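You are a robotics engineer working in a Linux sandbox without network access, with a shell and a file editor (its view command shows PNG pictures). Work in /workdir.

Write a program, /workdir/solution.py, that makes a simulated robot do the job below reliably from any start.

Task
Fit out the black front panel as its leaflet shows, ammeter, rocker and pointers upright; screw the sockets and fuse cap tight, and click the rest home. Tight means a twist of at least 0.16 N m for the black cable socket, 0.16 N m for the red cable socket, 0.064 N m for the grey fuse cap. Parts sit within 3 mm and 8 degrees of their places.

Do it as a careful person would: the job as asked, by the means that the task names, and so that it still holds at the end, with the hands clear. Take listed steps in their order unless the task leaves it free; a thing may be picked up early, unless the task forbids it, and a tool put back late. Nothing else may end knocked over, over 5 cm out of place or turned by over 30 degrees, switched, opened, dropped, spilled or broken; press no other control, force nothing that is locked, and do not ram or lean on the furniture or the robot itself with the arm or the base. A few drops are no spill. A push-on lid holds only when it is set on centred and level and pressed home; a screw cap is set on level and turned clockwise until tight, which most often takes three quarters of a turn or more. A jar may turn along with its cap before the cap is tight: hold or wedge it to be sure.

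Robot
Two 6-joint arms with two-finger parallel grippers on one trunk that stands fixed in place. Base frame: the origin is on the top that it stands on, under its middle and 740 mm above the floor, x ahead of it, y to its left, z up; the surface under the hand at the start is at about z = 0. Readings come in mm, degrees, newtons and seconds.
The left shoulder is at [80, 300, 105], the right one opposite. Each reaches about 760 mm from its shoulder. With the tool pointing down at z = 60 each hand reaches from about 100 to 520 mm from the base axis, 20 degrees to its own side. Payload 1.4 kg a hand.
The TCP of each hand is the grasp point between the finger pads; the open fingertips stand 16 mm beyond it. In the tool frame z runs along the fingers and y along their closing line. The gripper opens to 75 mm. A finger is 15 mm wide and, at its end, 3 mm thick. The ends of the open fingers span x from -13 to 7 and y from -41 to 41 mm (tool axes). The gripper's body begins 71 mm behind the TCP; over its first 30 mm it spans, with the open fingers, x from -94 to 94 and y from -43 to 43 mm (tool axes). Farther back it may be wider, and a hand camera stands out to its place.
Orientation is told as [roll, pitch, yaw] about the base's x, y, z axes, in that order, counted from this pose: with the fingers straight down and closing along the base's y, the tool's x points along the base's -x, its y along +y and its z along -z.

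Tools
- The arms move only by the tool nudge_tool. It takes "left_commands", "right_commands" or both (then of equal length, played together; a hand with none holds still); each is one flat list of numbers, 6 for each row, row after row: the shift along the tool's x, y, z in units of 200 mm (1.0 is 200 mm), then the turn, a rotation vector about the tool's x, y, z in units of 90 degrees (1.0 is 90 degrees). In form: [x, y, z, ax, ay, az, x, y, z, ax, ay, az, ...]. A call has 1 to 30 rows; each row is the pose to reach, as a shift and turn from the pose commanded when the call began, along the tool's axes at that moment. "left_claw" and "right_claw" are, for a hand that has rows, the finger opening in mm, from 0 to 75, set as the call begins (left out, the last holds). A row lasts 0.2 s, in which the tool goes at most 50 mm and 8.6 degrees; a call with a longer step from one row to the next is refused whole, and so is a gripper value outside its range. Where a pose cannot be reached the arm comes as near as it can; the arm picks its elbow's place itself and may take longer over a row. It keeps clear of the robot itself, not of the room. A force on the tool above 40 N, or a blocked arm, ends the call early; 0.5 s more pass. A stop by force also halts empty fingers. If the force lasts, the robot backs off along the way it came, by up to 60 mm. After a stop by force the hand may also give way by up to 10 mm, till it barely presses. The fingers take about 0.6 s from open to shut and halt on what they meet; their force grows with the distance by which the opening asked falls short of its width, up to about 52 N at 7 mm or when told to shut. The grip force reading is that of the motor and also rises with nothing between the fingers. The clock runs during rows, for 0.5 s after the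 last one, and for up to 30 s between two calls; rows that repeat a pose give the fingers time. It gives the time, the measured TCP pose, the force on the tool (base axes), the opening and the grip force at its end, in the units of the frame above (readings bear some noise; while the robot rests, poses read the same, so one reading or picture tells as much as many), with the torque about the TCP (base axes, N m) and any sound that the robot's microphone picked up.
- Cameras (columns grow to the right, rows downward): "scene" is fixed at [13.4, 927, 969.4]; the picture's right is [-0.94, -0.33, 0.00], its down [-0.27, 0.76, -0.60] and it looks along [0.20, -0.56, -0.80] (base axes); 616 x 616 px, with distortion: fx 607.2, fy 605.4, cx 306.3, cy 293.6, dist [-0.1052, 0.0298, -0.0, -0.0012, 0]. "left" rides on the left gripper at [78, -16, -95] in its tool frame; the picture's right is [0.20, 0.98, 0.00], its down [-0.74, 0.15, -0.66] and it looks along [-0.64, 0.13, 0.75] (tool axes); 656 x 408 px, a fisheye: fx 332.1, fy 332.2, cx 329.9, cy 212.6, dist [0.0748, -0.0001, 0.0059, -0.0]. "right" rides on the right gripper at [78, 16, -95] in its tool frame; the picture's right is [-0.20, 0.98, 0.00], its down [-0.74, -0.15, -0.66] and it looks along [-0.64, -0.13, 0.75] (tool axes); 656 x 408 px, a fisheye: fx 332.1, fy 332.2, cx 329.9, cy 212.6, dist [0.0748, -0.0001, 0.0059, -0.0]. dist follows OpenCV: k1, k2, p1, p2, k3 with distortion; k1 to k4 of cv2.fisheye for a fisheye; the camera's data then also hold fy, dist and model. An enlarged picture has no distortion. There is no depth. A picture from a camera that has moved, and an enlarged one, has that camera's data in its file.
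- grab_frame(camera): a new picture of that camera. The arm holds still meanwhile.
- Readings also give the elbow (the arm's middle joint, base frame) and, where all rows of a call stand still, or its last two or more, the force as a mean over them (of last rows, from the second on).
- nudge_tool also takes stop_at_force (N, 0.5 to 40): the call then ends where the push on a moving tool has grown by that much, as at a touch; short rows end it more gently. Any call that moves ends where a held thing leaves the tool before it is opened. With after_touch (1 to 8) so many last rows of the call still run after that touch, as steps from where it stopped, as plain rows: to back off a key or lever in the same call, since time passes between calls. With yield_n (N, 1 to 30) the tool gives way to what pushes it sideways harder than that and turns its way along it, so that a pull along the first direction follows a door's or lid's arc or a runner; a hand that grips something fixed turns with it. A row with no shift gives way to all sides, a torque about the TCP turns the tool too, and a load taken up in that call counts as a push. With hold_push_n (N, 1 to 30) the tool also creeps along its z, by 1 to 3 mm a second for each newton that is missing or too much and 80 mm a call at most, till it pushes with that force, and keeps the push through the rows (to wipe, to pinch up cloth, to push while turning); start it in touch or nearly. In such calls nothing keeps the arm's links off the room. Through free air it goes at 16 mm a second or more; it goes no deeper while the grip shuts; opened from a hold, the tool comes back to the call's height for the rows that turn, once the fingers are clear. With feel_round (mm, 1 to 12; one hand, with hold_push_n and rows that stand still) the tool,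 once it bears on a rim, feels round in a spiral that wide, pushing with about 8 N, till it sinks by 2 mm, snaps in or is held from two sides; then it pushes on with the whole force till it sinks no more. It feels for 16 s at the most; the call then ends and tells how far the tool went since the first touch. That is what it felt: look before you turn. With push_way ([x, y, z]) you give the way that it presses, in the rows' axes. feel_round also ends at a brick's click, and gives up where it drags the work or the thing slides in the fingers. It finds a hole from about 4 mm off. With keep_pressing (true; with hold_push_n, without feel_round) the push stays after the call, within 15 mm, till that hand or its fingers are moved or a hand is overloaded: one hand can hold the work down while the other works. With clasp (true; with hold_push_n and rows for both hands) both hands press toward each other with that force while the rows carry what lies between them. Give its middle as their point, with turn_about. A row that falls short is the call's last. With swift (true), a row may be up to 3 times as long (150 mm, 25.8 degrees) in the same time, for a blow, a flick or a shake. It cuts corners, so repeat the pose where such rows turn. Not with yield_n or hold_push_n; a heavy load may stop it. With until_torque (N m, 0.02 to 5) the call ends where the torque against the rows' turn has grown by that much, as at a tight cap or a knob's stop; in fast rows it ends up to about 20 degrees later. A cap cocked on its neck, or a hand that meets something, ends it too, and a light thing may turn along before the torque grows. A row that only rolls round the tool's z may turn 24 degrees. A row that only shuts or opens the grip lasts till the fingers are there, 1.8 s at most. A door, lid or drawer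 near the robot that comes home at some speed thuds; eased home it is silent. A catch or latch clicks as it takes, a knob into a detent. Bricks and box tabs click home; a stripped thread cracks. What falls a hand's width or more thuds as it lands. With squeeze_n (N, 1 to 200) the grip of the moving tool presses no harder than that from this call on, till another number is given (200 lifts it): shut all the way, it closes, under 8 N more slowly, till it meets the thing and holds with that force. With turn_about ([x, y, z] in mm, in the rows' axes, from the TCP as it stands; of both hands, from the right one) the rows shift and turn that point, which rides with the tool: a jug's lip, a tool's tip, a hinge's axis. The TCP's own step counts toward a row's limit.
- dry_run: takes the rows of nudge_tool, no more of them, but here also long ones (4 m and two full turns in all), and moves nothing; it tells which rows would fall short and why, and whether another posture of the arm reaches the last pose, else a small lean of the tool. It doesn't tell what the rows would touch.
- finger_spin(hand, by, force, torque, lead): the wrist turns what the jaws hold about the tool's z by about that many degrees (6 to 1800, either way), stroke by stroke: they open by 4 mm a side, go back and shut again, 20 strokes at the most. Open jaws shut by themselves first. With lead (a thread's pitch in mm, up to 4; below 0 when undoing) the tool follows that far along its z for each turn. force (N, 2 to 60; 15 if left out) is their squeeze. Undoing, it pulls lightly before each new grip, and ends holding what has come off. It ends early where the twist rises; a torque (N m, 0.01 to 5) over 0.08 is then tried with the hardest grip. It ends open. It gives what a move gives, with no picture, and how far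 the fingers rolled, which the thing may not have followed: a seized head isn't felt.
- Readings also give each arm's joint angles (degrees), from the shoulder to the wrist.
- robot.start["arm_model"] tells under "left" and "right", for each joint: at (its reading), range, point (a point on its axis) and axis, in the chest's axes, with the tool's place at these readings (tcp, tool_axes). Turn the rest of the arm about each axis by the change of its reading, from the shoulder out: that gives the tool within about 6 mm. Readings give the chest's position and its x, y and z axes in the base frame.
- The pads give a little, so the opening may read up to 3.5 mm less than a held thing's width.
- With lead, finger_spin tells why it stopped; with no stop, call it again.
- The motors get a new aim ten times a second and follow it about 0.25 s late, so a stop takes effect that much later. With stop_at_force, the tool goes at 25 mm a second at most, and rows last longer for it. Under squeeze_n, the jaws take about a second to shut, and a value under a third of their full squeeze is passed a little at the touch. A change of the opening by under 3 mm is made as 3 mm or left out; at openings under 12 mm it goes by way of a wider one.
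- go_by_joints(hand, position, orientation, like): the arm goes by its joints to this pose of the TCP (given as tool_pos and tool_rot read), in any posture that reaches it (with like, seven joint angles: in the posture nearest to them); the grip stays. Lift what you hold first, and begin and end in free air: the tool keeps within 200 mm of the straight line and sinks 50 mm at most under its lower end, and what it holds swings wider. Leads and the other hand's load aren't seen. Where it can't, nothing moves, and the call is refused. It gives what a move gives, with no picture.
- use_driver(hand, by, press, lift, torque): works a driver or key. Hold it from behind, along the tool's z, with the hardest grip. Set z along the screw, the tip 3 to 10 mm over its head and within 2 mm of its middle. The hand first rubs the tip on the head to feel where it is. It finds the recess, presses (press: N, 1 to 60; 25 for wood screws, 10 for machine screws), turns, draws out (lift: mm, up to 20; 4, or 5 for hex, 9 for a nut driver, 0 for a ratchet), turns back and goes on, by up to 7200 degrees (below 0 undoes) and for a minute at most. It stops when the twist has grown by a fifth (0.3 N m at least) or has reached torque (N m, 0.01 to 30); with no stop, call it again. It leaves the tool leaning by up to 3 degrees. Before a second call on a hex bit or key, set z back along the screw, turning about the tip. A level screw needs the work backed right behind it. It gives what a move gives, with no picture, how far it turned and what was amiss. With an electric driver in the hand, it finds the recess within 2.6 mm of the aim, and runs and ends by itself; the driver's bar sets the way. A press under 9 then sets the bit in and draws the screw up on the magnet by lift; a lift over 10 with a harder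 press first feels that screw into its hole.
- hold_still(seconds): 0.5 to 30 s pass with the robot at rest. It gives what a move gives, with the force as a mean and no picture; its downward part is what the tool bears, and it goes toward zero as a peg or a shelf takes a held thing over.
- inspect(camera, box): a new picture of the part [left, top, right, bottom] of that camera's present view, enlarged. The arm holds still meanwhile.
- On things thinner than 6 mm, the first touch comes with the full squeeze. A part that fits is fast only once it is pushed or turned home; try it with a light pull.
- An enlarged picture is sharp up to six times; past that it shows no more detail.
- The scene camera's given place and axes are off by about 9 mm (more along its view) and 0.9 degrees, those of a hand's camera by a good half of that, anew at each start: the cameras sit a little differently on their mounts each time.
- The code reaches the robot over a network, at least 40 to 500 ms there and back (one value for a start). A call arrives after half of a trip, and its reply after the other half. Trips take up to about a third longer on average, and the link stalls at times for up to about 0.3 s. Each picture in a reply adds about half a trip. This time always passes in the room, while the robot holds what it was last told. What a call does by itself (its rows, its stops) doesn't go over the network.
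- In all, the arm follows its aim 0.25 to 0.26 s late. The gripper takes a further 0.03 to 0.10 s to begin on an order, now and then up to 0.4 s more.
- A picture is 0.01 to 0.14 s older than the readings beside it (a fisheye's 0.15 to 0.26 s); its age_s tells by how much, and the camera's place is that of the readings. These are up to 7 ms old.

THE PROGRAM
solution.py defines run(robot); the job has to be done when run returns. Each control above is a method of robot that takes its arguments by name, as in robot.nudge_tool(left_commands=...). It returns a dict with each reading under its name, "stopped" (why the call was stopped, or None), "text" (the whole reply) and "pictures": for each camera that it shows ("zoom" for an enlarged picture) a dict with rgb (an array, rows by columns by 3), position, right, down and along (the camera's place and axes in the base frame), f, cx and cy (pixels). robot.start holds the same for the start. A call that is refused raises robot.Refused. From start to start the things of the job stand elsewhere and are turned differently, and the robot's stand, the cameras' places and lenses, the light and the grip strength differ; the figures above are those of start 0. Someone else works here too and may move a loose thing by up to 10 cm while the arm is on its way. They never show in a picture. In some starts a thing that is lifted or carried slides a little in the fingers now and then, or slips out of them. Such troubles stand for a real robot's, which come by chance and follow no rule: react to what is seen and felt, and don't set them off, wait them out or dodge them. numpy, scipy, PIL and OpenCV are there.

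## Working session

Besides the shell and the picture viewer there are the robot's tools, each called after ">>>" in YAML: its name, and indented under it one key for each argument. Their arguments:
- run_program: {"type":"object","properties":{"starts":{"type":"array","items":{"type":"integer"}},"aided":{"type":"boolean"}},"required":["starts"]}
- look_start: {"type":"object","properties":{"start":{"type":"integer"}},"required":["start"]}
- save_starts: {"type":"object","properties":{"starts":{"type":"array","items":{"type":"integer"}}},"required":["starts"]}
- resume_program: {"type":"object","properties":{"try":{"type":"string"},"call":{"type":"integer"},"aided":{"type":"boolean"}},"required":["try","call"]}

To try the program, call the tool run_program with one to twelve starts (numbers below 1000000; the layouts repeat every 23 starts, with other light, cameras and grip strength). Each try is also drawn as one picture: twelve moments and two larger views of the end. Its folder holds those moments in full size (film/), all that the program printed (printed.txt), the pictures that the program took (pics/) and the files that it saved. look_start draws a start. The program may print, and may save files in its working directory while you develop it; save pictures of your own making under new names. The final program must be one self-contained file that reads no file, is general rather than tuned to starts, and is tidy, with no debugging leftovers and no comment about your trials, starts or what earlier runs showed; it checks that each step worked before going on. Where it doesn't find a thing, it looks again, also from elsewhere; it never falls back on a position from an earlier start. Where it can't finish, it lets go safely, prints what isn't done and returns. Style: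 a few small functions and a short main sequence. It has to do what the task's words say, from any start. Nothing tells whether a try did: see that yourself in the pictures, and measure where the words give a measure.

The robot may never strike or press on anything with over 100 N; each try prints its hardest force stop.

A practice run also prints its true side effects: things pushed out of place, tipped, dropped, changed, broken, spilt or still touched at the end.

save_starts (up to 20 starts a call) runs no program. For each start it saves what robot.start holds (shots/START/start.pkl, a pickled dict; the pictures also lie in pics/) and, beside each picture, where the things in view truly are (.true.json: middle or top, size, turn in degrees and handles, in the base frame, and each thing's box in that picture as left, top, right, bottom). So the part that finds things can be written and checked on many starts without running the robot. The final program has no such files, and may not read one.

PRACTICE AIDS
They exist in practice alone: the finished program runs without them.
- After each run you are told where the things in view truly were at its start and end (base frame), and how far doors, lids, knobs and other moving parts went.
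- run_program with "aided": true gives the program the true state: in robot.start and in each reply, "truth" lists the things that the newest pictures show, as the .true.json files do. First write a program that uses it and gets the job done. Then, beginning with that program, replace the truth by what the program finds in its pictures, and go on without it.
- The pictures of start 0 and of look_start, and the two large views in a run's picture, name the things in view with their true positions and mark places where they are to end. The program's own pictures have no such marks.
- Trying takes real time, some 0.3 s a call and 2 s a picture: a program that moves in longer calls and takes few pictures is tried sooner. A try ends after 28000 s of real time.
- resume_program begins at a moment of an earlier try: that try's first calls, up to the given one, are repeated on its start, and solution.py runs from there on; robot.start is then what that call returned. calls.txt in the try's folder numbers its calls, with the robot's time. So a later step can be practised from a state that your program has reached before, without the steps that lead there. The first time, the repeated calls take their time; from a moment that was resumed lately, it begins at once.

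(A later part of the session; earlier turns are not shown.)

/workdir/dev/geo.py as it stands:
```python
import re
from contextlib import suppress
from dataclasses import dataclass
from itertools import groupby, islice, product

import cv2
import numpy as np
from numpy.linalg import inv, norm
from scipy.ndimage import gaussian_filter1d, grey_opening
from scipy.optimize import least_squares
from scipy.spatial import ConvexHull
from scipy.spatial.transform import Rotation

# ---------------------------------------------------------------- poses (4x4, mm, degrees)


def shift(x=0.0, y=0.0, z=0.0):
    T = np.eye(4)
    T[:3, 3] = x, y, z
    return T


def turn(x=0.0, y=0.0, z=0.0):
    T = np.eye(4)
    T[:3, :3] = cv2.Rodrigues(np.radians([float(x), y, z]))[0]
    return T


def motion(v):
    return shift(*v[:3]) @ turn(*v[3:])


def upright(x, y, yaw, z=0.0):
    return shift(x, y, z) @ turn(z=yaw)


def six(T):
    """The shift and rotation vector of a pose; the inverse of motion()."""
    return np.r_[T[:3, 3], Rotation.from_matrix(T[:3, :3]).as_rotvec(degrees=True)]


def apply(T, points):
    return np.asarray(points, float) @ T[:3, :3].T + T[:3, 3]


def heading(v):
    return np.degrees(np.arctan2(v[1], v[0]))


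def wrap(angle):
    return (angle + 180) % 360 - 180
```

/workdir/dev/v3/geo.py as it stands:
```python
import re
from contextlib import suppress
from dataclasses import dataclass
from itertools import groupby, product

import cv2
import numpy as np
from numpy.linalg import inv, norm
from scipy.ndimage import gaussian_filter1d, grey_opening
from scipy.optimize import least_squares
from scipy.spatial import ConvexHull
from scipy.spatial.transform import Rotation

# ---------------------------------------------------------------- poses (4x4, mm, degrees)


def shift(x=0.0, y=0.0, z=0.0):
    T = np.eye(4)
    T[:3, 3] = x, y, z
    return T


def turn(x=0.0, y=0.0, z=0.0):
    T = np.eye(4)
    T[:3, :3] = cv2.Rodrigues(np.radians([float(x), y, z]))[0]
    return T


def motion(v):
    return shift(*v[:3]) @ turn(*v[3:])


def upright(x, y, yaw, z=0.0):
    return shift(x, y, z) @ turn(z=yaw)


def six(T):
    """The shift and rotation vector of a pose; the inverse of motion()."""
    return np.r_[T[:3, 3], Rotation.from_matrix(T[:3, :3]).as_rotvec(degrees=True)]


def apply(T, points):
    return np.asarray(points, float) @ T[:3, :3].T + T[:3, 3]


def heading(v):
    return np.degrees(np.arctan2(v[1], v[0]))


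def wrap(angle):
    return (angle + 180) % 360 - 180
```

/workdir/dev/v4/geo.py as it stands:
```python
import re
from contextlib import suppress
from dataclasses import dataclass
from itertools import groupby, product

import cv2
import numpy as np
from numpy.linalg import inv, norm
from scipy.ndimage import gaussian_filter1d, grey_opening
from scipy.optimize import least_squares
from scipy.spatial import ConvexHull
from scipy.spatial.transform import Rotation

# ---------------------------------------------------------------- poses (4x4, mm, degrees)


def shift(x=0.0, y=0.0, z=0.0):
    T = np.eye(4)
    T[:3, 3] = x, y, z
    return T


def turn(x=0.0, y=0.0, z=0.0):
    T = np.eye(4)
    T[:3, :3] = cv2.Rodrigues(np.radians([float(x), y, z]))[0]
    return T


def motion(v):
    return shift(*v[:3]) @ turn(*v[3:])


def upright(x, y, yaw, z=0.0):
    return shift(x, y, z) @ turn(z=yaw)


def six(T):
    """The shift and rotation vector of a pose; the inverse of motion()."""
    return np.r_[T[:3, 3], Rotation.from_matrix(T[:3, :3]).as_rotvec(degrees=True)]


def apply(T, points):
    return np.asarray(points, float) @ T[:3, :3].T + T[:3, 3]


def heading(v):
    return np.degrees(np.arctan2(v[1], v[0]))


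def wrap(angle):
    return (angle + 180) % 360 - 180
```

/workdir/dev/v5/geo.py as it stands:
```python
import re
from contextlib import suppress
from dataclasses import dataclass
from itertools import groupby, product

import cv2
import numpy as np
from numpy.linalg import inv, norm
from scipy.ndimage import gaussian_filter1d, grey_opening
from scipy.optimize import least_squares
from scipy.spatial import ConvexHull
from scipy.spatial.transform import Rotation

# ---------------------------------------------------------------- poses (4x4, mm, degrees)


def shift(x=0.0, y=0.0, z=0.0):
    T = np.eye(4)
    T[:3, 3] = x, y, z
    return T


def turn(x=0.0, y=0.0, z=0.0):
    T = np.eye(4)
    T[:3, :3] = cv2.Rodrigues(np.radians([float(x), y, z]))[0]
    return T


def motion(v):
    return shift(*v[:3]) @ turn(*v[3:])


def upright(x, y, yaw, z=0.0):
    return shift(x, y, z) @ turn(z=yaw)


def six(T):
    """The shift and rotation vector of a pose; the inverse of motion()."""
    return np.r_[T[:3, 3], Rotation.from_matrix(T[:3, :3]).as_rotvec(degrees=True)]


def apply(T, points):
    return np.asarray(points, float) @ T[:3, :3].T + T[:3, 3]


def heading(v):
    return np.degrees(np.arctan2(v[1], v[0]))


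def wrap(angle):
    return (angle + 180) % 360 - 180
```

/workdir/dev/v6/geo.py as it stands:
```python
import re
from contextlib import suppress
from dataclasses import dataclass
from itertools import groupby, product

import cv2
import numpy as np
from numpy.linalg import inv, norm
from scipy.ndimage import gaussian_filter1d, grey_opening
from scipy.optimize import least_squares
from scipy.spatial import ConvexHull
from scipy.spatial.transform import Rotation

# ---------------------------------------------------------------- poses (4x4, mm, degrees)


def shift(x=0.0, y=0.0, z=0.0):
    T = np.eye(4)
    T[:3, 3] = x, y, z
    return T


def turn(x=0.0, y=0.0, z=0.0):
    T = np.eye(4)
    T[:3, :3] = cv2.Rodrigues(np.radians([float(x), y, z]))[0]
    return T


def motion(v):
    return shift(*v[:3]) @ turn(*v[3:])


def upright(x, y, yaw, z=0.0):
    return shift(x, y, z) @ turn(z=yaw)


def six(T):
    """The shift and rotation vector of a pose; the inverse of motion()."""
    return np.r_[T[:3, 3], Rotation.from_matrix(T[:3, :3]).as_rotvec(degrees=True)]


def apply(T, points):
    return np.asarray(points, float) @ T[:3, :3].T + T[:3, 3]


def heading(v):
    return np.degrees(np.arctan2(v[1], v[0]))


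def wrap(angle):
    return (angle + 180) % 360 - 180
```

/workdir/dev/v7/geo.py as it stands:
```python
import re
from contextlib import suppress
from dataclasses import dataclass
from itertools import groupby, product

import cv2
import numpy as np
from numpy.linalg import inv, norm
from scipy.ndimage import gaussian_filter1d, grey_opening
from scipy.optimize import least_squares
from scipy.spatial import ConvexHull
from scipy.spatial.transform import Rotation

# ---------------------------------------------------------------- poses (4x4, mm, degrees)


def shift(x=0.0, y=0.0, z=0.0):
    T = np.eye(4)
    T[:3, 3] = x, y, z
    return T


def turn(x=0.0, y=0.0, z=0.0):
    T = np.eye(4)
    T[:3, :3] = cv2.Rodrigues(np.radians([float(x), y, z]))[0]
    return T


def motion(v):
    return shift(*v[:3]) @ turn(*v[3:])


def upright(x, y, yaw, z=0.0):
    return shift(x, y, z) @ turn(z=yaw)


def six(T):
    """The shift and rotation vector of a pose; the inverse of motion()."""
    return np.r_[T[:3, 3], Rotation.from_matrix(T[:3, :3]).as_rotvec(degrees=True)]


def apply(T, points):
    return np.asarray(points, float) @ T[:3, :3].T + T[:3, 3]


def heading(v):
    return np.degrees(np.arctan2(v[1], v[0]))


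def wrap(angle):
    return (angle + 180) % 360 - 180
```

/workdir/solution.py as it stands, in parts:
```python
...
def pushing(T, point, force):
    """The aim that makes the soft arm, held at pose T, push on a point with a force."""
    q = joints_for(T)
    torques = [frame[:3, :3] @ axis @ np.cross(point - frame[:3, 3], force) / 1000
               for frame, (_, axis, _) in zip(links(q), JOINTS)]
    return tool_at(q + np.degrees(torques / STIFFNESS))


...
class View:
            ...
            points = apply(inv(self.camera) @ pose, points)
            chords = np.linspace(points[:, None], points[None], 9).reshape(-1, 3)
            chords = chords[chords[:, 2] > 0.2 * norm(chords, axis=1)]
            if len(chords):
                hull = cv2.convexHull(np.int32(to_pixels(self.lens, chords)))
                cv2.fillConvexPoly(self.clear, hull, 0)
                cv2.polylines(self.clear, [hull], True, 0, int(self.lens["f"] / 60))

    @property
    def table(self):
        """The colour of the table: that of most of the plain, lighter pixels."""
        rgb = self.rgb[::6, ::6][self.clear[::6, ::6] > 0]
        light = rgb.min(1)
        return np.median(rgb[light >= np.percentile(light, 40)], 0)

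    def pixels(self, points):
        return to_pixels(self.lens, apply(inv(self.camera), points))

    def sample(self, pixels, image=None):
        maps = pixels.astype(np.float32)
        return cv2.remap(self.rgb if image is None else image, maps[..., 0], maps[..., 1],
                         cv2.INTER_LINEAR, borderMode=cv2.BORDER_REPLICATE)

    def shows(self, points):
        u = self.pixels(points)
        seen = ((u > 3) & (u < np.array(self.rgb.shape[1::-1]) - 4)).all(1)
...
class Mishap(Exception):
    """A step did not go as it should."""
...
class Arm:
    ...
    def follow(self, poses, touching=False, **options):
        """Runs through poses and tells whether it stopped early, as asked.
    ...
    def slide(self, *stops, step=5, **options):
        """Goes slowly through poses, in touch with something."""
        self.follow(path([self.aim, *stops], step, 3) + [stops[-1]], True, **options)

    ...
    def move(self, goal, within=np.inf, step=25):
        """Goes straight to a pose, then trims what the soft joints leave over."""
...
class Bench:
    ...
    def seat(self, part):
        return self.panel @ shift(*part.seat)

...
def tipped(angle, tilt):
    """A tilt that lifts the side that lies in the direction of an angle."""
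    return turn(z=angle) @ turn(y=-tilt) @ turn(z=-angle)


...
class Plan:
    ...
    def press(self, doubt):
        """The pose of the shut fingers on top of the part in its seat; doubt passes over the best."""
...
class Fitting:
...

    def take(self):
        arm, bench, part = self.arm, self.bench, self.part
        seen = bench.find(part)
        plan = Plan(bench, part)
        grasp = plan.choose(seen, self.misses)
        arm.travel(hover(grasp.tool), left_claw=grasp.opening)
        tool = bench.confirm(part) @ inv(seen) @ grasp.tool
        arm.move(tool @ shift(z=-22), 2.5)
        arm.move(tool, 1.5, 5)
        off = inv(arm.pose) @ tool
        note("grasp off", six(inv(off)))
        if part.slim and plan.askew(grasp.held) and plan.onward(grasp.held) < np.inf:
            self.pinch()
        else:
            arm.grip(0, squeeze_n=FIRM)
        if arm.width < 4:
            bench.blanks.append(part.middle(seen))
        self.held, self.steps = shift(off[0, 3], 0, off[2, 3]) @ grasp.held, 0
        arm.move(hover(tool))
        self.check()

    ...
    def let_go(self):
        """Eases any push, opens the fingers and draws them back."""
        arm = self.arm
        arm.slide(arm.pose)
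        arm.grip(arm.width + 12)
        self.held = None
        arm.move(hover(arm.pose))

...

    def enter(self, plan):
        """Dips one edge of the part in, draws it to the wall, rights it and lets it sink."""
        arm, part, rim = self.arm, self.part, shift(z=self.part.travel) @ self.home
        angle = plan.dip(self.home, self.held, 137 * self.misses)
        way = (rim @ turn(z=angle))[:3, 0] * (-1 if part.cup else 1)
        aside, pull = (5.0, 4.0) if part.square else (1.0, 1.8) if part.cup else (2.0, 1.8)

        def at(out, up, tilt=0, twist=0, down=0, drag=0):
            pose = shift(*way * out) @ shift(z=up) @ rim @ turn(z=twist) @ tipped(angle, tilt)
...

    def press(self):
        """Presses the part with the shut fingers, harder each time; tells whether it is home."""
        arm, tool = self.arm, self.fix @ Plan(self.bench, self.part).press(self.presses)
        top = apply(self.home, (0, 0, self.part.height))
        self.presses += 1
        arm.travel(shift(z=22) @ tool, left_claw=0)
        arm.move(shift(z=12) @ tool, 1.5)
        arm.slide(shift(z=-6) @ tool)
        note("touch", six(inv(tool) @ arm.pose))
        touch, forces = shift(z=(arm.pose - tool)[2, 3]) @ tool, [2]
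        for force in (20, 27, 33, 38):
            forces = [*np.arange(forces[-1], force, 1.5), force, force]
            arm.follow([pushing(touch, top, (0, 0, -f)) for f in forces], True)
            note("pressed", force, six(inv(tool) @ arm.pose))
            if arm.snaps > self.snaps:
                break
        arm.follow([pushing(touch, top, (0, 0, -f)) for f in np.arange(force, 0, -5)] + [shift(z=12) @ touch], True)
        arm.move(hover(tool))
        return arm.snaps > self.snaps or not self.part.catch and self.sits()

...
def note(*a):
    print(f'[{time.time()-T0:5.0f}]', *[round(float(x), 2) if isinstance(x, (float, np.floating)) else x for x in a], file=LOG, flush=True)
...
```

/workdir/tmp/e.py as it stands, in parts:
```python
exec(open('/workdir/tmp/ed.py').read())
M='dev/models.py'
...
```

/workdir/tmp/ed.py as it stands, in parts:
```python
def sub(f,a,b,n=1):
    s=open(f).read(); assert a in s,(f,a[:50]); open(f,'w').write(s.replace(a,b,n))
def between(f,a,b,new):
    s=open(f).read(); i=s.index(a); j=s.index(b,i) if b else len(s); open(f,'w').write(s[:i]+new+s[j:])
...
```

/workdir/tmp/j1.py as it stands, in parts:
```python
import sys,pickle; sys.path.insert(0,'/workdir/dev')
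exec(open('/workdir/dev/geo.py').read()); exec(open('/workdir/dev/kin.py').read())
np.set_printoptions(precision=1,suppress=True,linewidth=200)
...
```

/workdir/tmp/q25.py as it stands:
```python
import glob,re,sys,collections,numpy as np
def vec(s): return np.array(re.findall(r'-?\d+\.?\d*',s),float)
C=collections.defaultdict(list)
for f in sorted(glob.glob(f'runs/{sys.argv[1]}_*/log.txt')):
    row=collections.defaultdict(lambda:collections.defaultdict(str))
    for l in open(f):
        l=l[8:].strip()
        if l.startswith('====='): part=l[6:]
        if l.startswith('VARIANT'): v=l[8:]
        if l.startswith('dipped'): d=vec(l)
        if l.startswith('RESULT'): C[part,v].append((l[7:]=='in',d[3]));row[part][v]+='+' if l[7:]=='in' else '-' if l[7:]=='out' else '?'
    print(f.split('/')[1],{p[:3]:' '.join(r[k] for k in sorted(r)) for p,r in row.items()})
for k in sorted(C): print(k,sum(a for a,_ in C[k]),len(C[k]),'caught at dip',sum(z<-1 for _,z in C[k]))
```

>>> run_program:
  starts: [240,245,246,235]
  aided: true

```text
start 240: the program ran to its end; ended at 703 s after 351 calls; force stops 0; side effects: none; picture: runs/033_start240/film.png
truly, at the start (base frame, mm): panel fuse middle [235.0, 288.0, 19.0], turned 71.0 degrees; ammeter middle [437.0, 456.0, 18.0], turned 142.0 degrees; mains rocker middle [465.0, 89.0, 12.0], turned 31.0 degrees; green lamp lens middle [588.0, 80.0, 8.0], turned -167.0 degrees; yellow lamp lens middle [373.0, 173.0, 8.0], turned -27.0 degrees; black cable socket middle [357.0, 490.0, 17.0], turned -139.0 degrees; red cable socket middle [91.0, 86.0, 17.0], turned -171.0 degrees; grey fuse cap middle [146.0, 440.0, 10.0], turned 58.0 degrees; red pointer knob middle [159.0, 510.0, 11.0], turned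 25.0 degrees; clear roller guard middle [265.0, -265.0, 6.0], turned -90.0 degrees; red guard knob middle [270.0, -385.0, 9.0], turned 180.0 degrees; panel leaflet middle [619.0, 348.0, 133.0], turned -89.0 degrees; yellow roller knob middle [390.0, -105.0, 9.0], turned 180.0 degrees; drive leaflet middle [629.0, -275.0, 133.0], turned -90.0 degrees; red scrap tray middle [350.0, -490.0, 15.0], turned -90.0 degrees; worn drive roller middle [460.0, -105.0, 6.0], turned -90.0 degrees
truly, at the end (base frame, mm): panel fuse middle [235.0, 288.0, 19.0], turned 71.0 degrees; ammeter middle [437.0, 456.0, 18.0], turned 142.0 degrees; mains rocker middle [465.0, 89.0, 12.0], turned 31.0 degrees; green lamp lens middle [588.0, 80.0, 8.0], turned -167.0 degrees; yellow lamp lens middle [373.0, 173.0, 8.0], turned -27.0 degrees; black cable socket middle [357.0, 490.0, 17.0], turned -139.0 degrees; red cable socket middle [91.0, 86.0, 17.0], turned -171.0 degrees; grey fuse cap middle [146.0, 440.0, 10.0], turned 58.0 degrees; red pointer knob middle [229.0, 492.0, 11.0], turned -40.0 degrees; blue pointer knob middle [171.0, 151.0, 11.0], turned 112.0 degrees; clear roller guard middle [265.0, -265.0, 6.0], turned -90.0 degrees; red guard knob middle [270.0, -385.0, 9.0], turned 180.0 degrees; yellow roller knob middle [390.0, -105.0, 9.0], turned 180.0 degrees; drive leaflet middle [629.0, -275.0, 133.0], turned -90.0 degrees; red scrap tray middle [350.0, -490.0, 15.0], turned -90.0 degrees; worn drive roller middle [460.0, -105.0, 6.0], turned -90.0 degrees

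start 245: the program ran to its end; ended at 795 s after 369 calls; force stops 0; side effects: none; picture: runs/033_start245/film.png
truly, at the start (base frame, mm): panel fuse middle [410.0, 123.0, 19.0], turned 26.0 degrees; ammeter middle [335.0, 408.0, 18.0], turned -72.0 degrees; mains rocker middle [310.0, -105.0, 12.0], turned -169.0 degrees; green lamp lens middle [381.0, 10.0, 8.0], turned -136.0 degrees; yellow lamp lens middle [194.0, 78.0, 8.0], turned -17.0 degrees; black cable socket middle [269.0, 493.0, 17.0], turned 139.0 degrees; red cable socket middle [447.0, 14.0, 17.0], turned -54.0 degrees; grey fuse cap middle [216.0, 548.0, 10.0], turned -100.0 degrees; red pointer knob middle [224.0, 430.0, 11.0], turned 14.0 degrees; blue pointer knob middle [271.0, -39.0, 11.0], turned -102.0 degrees; panel leaflet middle [558.0, 298.0, 133.0], turned -89.0 degrees; drive leaflet middle [579.0, -325.0, 133.0], turned -90.0 degrees; worn drive roller middle [410.0, -155.0, 6.0], turned -90.0 degrees; yellow roller knob middle [340.0, -155.0, 9.0], turned 180.0 degrees; clear roller guard middle [215.0, -315.0, 6.0], turned -90.0 degrees; new drive roller middle [250.0, -155.0, 6.0], turned -65.0 degrees
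truly, at the end (base frame, mm): panel fuse middle [410.0, 123.0, 19.0], turned 26.0 degrees; ammeter middle [335.0, 408.0, 18.0], turned -72.0 degrees; mains rocker middle [310.0, -105.0, 12.0], turned -169.0 degrees; green lamp lens middle [381.0, 10.0, 8.0], turned -136.0 degrees; yellow lamp lens middle [194.0, 78.0, 8.0], turned -17.0 degrees; black cable socket middle [269.0, 493.0, 17.0], turned 139.0 degrees; red cable socket middle [447.0, 14.0, 17.0], turned -54.0 degrees; grey fuse cap middle [216.0, 548.0, 10.0], turned -100.0 degrees; red pointer knob middle [183.0, 444.0, 11.0], turned 54.0 degrees; blue pointer knob middle [254.0, 416.0, 11.0], turned -28.0 degrees; drive leaflet middle [579.0, -325.0, 133.0], turned -90.0 degrees; worn drive roller middle [410.0, -155.0, 6.0], turned -90.0 degrees; yellow roller knob middle [340.0, -155.0, 9.0], turned 180.0 degrees; clear roller guard middle [215.0, -315.0, 6.0], turned -90.0 degrees; new drive roller middle [250.0, -155.0, 6.0], turned -65.0 degrees; red guard knob middle [220.0, -435.0, 9.0], turned 180.0 degrees

start 246: the program ran to its end; ended at 730 s after 358 calls; force stops 0; side effects: none; picture: runs/033_start246/film.png
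truly, at the start (base frame, mm): panel fuse middle [279.0, 148.0, 19.0], turned -39.0 degrees; ammeter middle [361.0, 625.0, 18.0], turned -19.0 degrees; mains rocker middle [368.0, 228.0, 17.0], turned -139.0 degrees; green lamp lens middle [173.0, 227.0, 8.0], turned 108.0 degrees; yellow lamp lens middle [159.0, 412.0, 8.0], turned 29.0 degrees; black cable socket middle [377.0, 707.0, 17.0], turned 147.0 degrees; red cable socket middle [429.0, 262.0, 17.0], turned 164.0 degrees; grey fuse cap middle [433.0, 590.0, 10.0], turned -149.0 degrees; red pointer knob middle [139.0, 620.0, 11.0], turned 153.0 degrees; blue pointer knob middle [202.0, 281.0, 11.0], turned 158.0 degrees; red scrap tray middle [300.0, -340.0, 15.0], turned -90.0 degrees; red guard knob middle [220.0, -235.0, 9.0], turned 180.0 degrees; drive leaflet middle [579.0, -125.0, 133.0], turned -90.0 degrees; clear roller guard middle [215.0, -115.0, 6.0], turned -90.0 degrees; worn drive roller middle [410.0, 45.0, 6.0], turned -90.0 degrees; yellow roller knob middle [340.0, 45.0, 9.0], turned 180.0 degrees
truly, at the end (base frame, mm): panel fuse middle [279.0, 148.0, 19.0], turned -39.0 degrees; ammeter middle [361.0, 625.0, 18.0], turned -19.0 degrees; mains rocker middle [368.0, 228.0, 17.0], turned -139.0 degrees; green lamp lens middle [173.0, 227.0, 8.0], turned 108.0 degrees; yellow lamp lens middle [159.0, 412.0, 8.0], turned 29.0 degrees; black cable socket middle [377.0, 707.0, 17.0], turned 147.0 degrees; red cable socket middle [429.0, 262.0, 17.0], turned 164.0 degrees; grey fuse cap middle [433.0, 590.0, 10.0], turned -149.0 degrees; blue pointer knob middle [209.0, 151.0, 11.0], turned -180.0 degrees; new drive roller middle [250.0, 45.0, 6.0], turned -65.0 degrees; red scrap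 tray middle [300.0, -340.0, 15.0], turned -90.0 degrees; yellow roller knob middle [340.0, 45.0, 9.0], turned 180.0 degrees; red guard knob middle [220.0, -235.0, 9.0], turned 180.0 degrees; worn drive roller middle [410.0, 45.0, 6.0], turned -90.0 degrees; drive leaflet middle [579.0, -125.0, 133.0], turned -90.0 degrees; clear roller guard middle [215.0, -115.0, 6.0], turned -90.0 degrees

start 235: the program ran to its end; ended at 832 s after 356 calls; force stops 0; side effects: none; picture: runs/033_start235/film.png
truly, at the start (base frame, mm): panel fuse middle [220.0, 99.0, 19.0], turned -127.0 degrees; ammeter middle [411.0, 520.0, 18.0], turned -119.0 degrees; mains rocker middle [412.0, 22.0, 12.0], turned 61.0 degrees; green lamp lens middle [384.0, 215.0, 8.0], turned -121.0 degrees; yellow lamp lens middle [256.0, 199.0, 8.0], turned 88.0 degrees; black cable socket middle [150.0, 494.0, 17.0], turned 100.0 degrees; red cable socket middle [215.0, 257.0, 17.0], turned -114.0 degrees; grey fuse cap middle [269.0, 556.0, 10.0], turned 68.0 degrees; red pointer knob middle [218.0, 344.0, 11.0], turned -173.0 degrees; blue pointer knob middle [416.0, 114.0, 11.0], turned 34.0 degrees; red guard knob middle [270.0, -335.0, 9.0], turned 180.0 degrees; red scrap tray middle [350.0, -440.0, 15.0], turned -90.0 degrees; clear roller guard middle [265.0, -215.0, 6.0], turned -90.0 degrees; panel leaflet middle [620.0, 352.0, 133.0], turned -90.0 degrees; drive leaflet middle [629.0, -225.0, 133.0], turned -90.0 degrees; yellow roller knob middle [390.0, -55.0, 9.0], turned 180.0 degrees
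truly, at the end (base frame, mm): panel fuse middle [220.0, 99.0, 19.0], turned -127.0 degrees; ammeter middle [411.0, 520.0, 18.0], turned -119.0 degrees; mains rocker middle [412.0, 22.0, 12.0], turned 61.0 degrees; green lamp lens middle [384.0, 215.0, 8.0], turned -121.0 degrees; yellow lamp lens middle [256.0, 199.0, 8.0], turned 88.0 degrees; black cable socket middle [150.0, 494.0, 17.0], turned 100.0 degrees; red cable socket middle [215.0, 257.0, 17.0], turned -114.0 degrees; grey fuse cap middle [269.0, 556.0, 10.0], turned 68.0 degrees; red pointer knob middle [138.0, 127.0, 11.0], turned 119.0 degrees; blue pointer knob middle [183.0, 423.0, 11.0], turned -169.0 degrees; red guard knob middle [270.0, -335.0, 9.0], turned 180.0 degrees; red scrap tray middle [350.0, -440.0, 15.0], turned -90.0 degrees; clear roller guard middle [265.0, -215.0, 6.0], turned -90.0 degrees; drive leaflet middle [629.0, -225.0, 133.0], turned -90.0 degrees; yellow roller knob middle [390.0, -55.0, 9.0], turned 180.0 degrees; worn drive roller middle [460.0, -55.0, 6.0], turned -90.0 degrees
```

```bash
cd /workdir; python3 tmp/q25.py 033; grep -h "feel_round" runs/033_*/log.txt | sed 's/.* w [0-9.]* [0-9.]* //' | cut -c1-170 | sed 's/[0-9.-]\+/N/g' | sort | uniq -c | sort -rn | head -5; grep -h "spiral" runs/033_*/log.txt | cut -c16-45 | tr '\n' ';'
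```

```text
033_start235 {'red': '-++ -++ ++- +++', 'blu': '+++ +-+ ++- +++'}
033_start240 {'red': '+-+ -+- +++ +++', 'blu': '+-- -++ --+ +++'}
033_start245 {'red': '+++ -++ +++ +++', 'blu': '+-- --- --- --+'}
033_start246 {'red': '--- ++- ++- +++', 'blu': '+++ ++- --- +--'}
('blue knob', 'A') 8 12 caught at dip 2
('blue knob', 'B') 6 12 caught at dip 0
('blue knob', 'C') 3 12 caught at dip 0
('blue knob', 'D') 8 12 caught at dip 3
('red knob', 'A') 7 12 caught at dip 3
('red knob', 'B') 7 12 caught at dip 1
('red knob', 'C') 10 12 caught at dip 0
('red knob', 'D') 12 12 caught at dip 6
     42 the left tool went since the first touch: [N, N, N]
      3 the left tool went since the first touch: [N, N, N] / stopped in row N (left hand): it sank and bears again, or is held from two sides; the commanded pose is now
      2 the left tool went since the first touch: [N, N, N] / stopped in row N (left hand): it sank and bears again, or is held from two sides; the commanded pose is now 
      1 the left tool went since the first touch: [N, N, N] / stopped in row N (left hand): it sank and bears again, or is held from two sides; the commanded pose is no
6 [-0.65 -0.21 -6.14  1.59  3.;24 [-0.01 -1.17 -3.17 -2.34 -2;6 [-0.79  0.23 -7.3   1.32  2.;6 [ 0.04 -1.   -9.14  2.18  3.;54 [ 0.77 -1.02 -7.74 -1.81 -1;6 [-0.84 -0.74 -8.    2.2   3.;6 [-1.33 -1.07 -7.99  1.63  3.;36 [-0.28 -2.22 -3.41 -2.12 -2;6 [-1.22 -1.44 -7.21  1.68  3.;6 [-1.7   1.17 -4.51  2.19  3.;24 [-1.27  0.9  -4.76 -1.82 -2;0 [-1.48  1.31 -4.11 -4.01 -0.;6 [-0.73  0.36 -7.68  2.33  2.;6 [-0.75  0.81 -5.97  1.91  3.;6 [-1.08  0.37 -7.16  2.32  3.;54 [ 0.57 -1.48  0.4  -2.23 -2;54 [ 0.39 -0.11 -0.1  -1.92 -2;30 [-3.11 -1.15 -5.51  1.14  3;6 [-2.06  0.09 -8.46  1.63  2.;12 [-1.2   0.69 -4.59 -1.57 -2;6 [-1.11 -1.03 -3.69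  1.27  3.;24 [-1.66  1.02 -5.67 -1.93 -2;54 [ 2.65  1.01  1.59 -1.66 -2;54 [ 1.88 -0.16  1.68 -1.96 -2;
```

```bash
cd /workdir; python3 - <<'E'
exec(open('tmp/ed.py').read())
between(J,"    def enter(self, plan):","    def press(self):",'''    def poised(self, angle, out, up, tilt=0, twist=0, down=0, drag=0):
        """The tool's pose with the part at its seat's rim, set out and tipped by an angle, pushed down and back."""
        way = (self.rim @ turn(z=angle))[:3, 0] * (-1 if self.part.cup else 1)
        pose = shift(*way * out) @ shift(z=up) @ self.rim @ turn(z=twist) @ tipped(angle, tilt)
        return pushing(pose @ inv(self.held), pose[:3, 3], (0, 0, -down) - drag * way)

    def dip(self, angle):
        """Dips one edge of the part in, draws it to the wall and rights it."""
        arm, part, at = self.arm, self.part, partial(self.poised, angle)
        aside, pull = (5.0, 4.0) if part.square else (1.0, 1.8) if part.cup else (2.0, 1.8)
        arm.move(at(aside, 9, part.dip), 1.0)
        arm.slide(at(aside, -5, part.dip))
        note("dipped", angle, six(inv(self.rim) @ self.pose))
        up = self.height
        arm.slide(at(aside, up, part.dip, down=2.5), at(0, up, part.dip, down=2.5, drag=pull),
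                  at(0, up - 2, down=3, drag=pull),
                  *(at(0, up - 3, -1, twist, 3.5, 0.7 * pull) for twist in (2.5, -2.5, 0)))
        note("wiggled", angle, six(inv(self.rim) @ self.pose))

    def stir(self):
        """While the part bears on the rim, wobbles it round in a widening spiral."""
        up = self.height - 1.5
        for steps in np.arange(60).reshape(-1, 6):
            if self.height > -3:
                self.arm.follow([self.poised(30 * k, -0.8 - k / 19, up, 4, (3 + k / 20) * np.sin(1.9 * k), 2.5)
                                 for k in steps], True)
                note("stirred", steps[0], six(inv(self.rim) @ self.pose))

    def sink(self):
        """Lets the part sink under a light push, as long as it does."""
        for _ in range(4):
            up = self.height
            self.arm.slide(*(self.poised(0, 0, up - 3, 0, twist, 4) for twist in (1.5, -1.5, 0)))
            note("sunk", 0, six(inv(self.rim) @ self.pose))
            if up - self.height < 2 or self.height < 4 - self.part.travel:
                break
        self.arm.slide(self.poised(0, 0, self.height, down=1))
        note("eased", 0, six(inv(self.rim) @ self.pose))

    def enter(self, plan):
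        """Sets the part into its seat, and lets go only if it has sunk in."""
        self.dip(plan.dip(self.home, self.held, 137 * self.misses))
        self.sink()
        if self.height > -3:
            self.stir()
            self.sink()
        if self.height > -self.part.travel / 2 or norm((self.pose - self.rim)[:2, 3]) > 4:
            self.arm.slide(shift(z=12 - self.height) @ self.arm.pose)
            raise Mishap("it did not go in")
        self.seated = True
        self.bench.places.pop(self.part, None)
        self.let_go()

''')
sub(J,'''    def take(self):''','''    @property
    def rim(self):
        """The part's pose as it first touches its seat."""
        return shift(z=self.part.travel) @ self.home

    @property
    def height(self):
        return (self.pose - self.rim)[2, 3]

    def take(self):''')
sub('dev/geo.py','from itertools','from functools import partial\nfrom itertools')
E
dev/build.sh geo kin vis models parts match arm panel bench plan job tail e12; python3 -c "compile(open('/workdir/solution.py').read(),'s','exec')"
```

```text
(no output)
```

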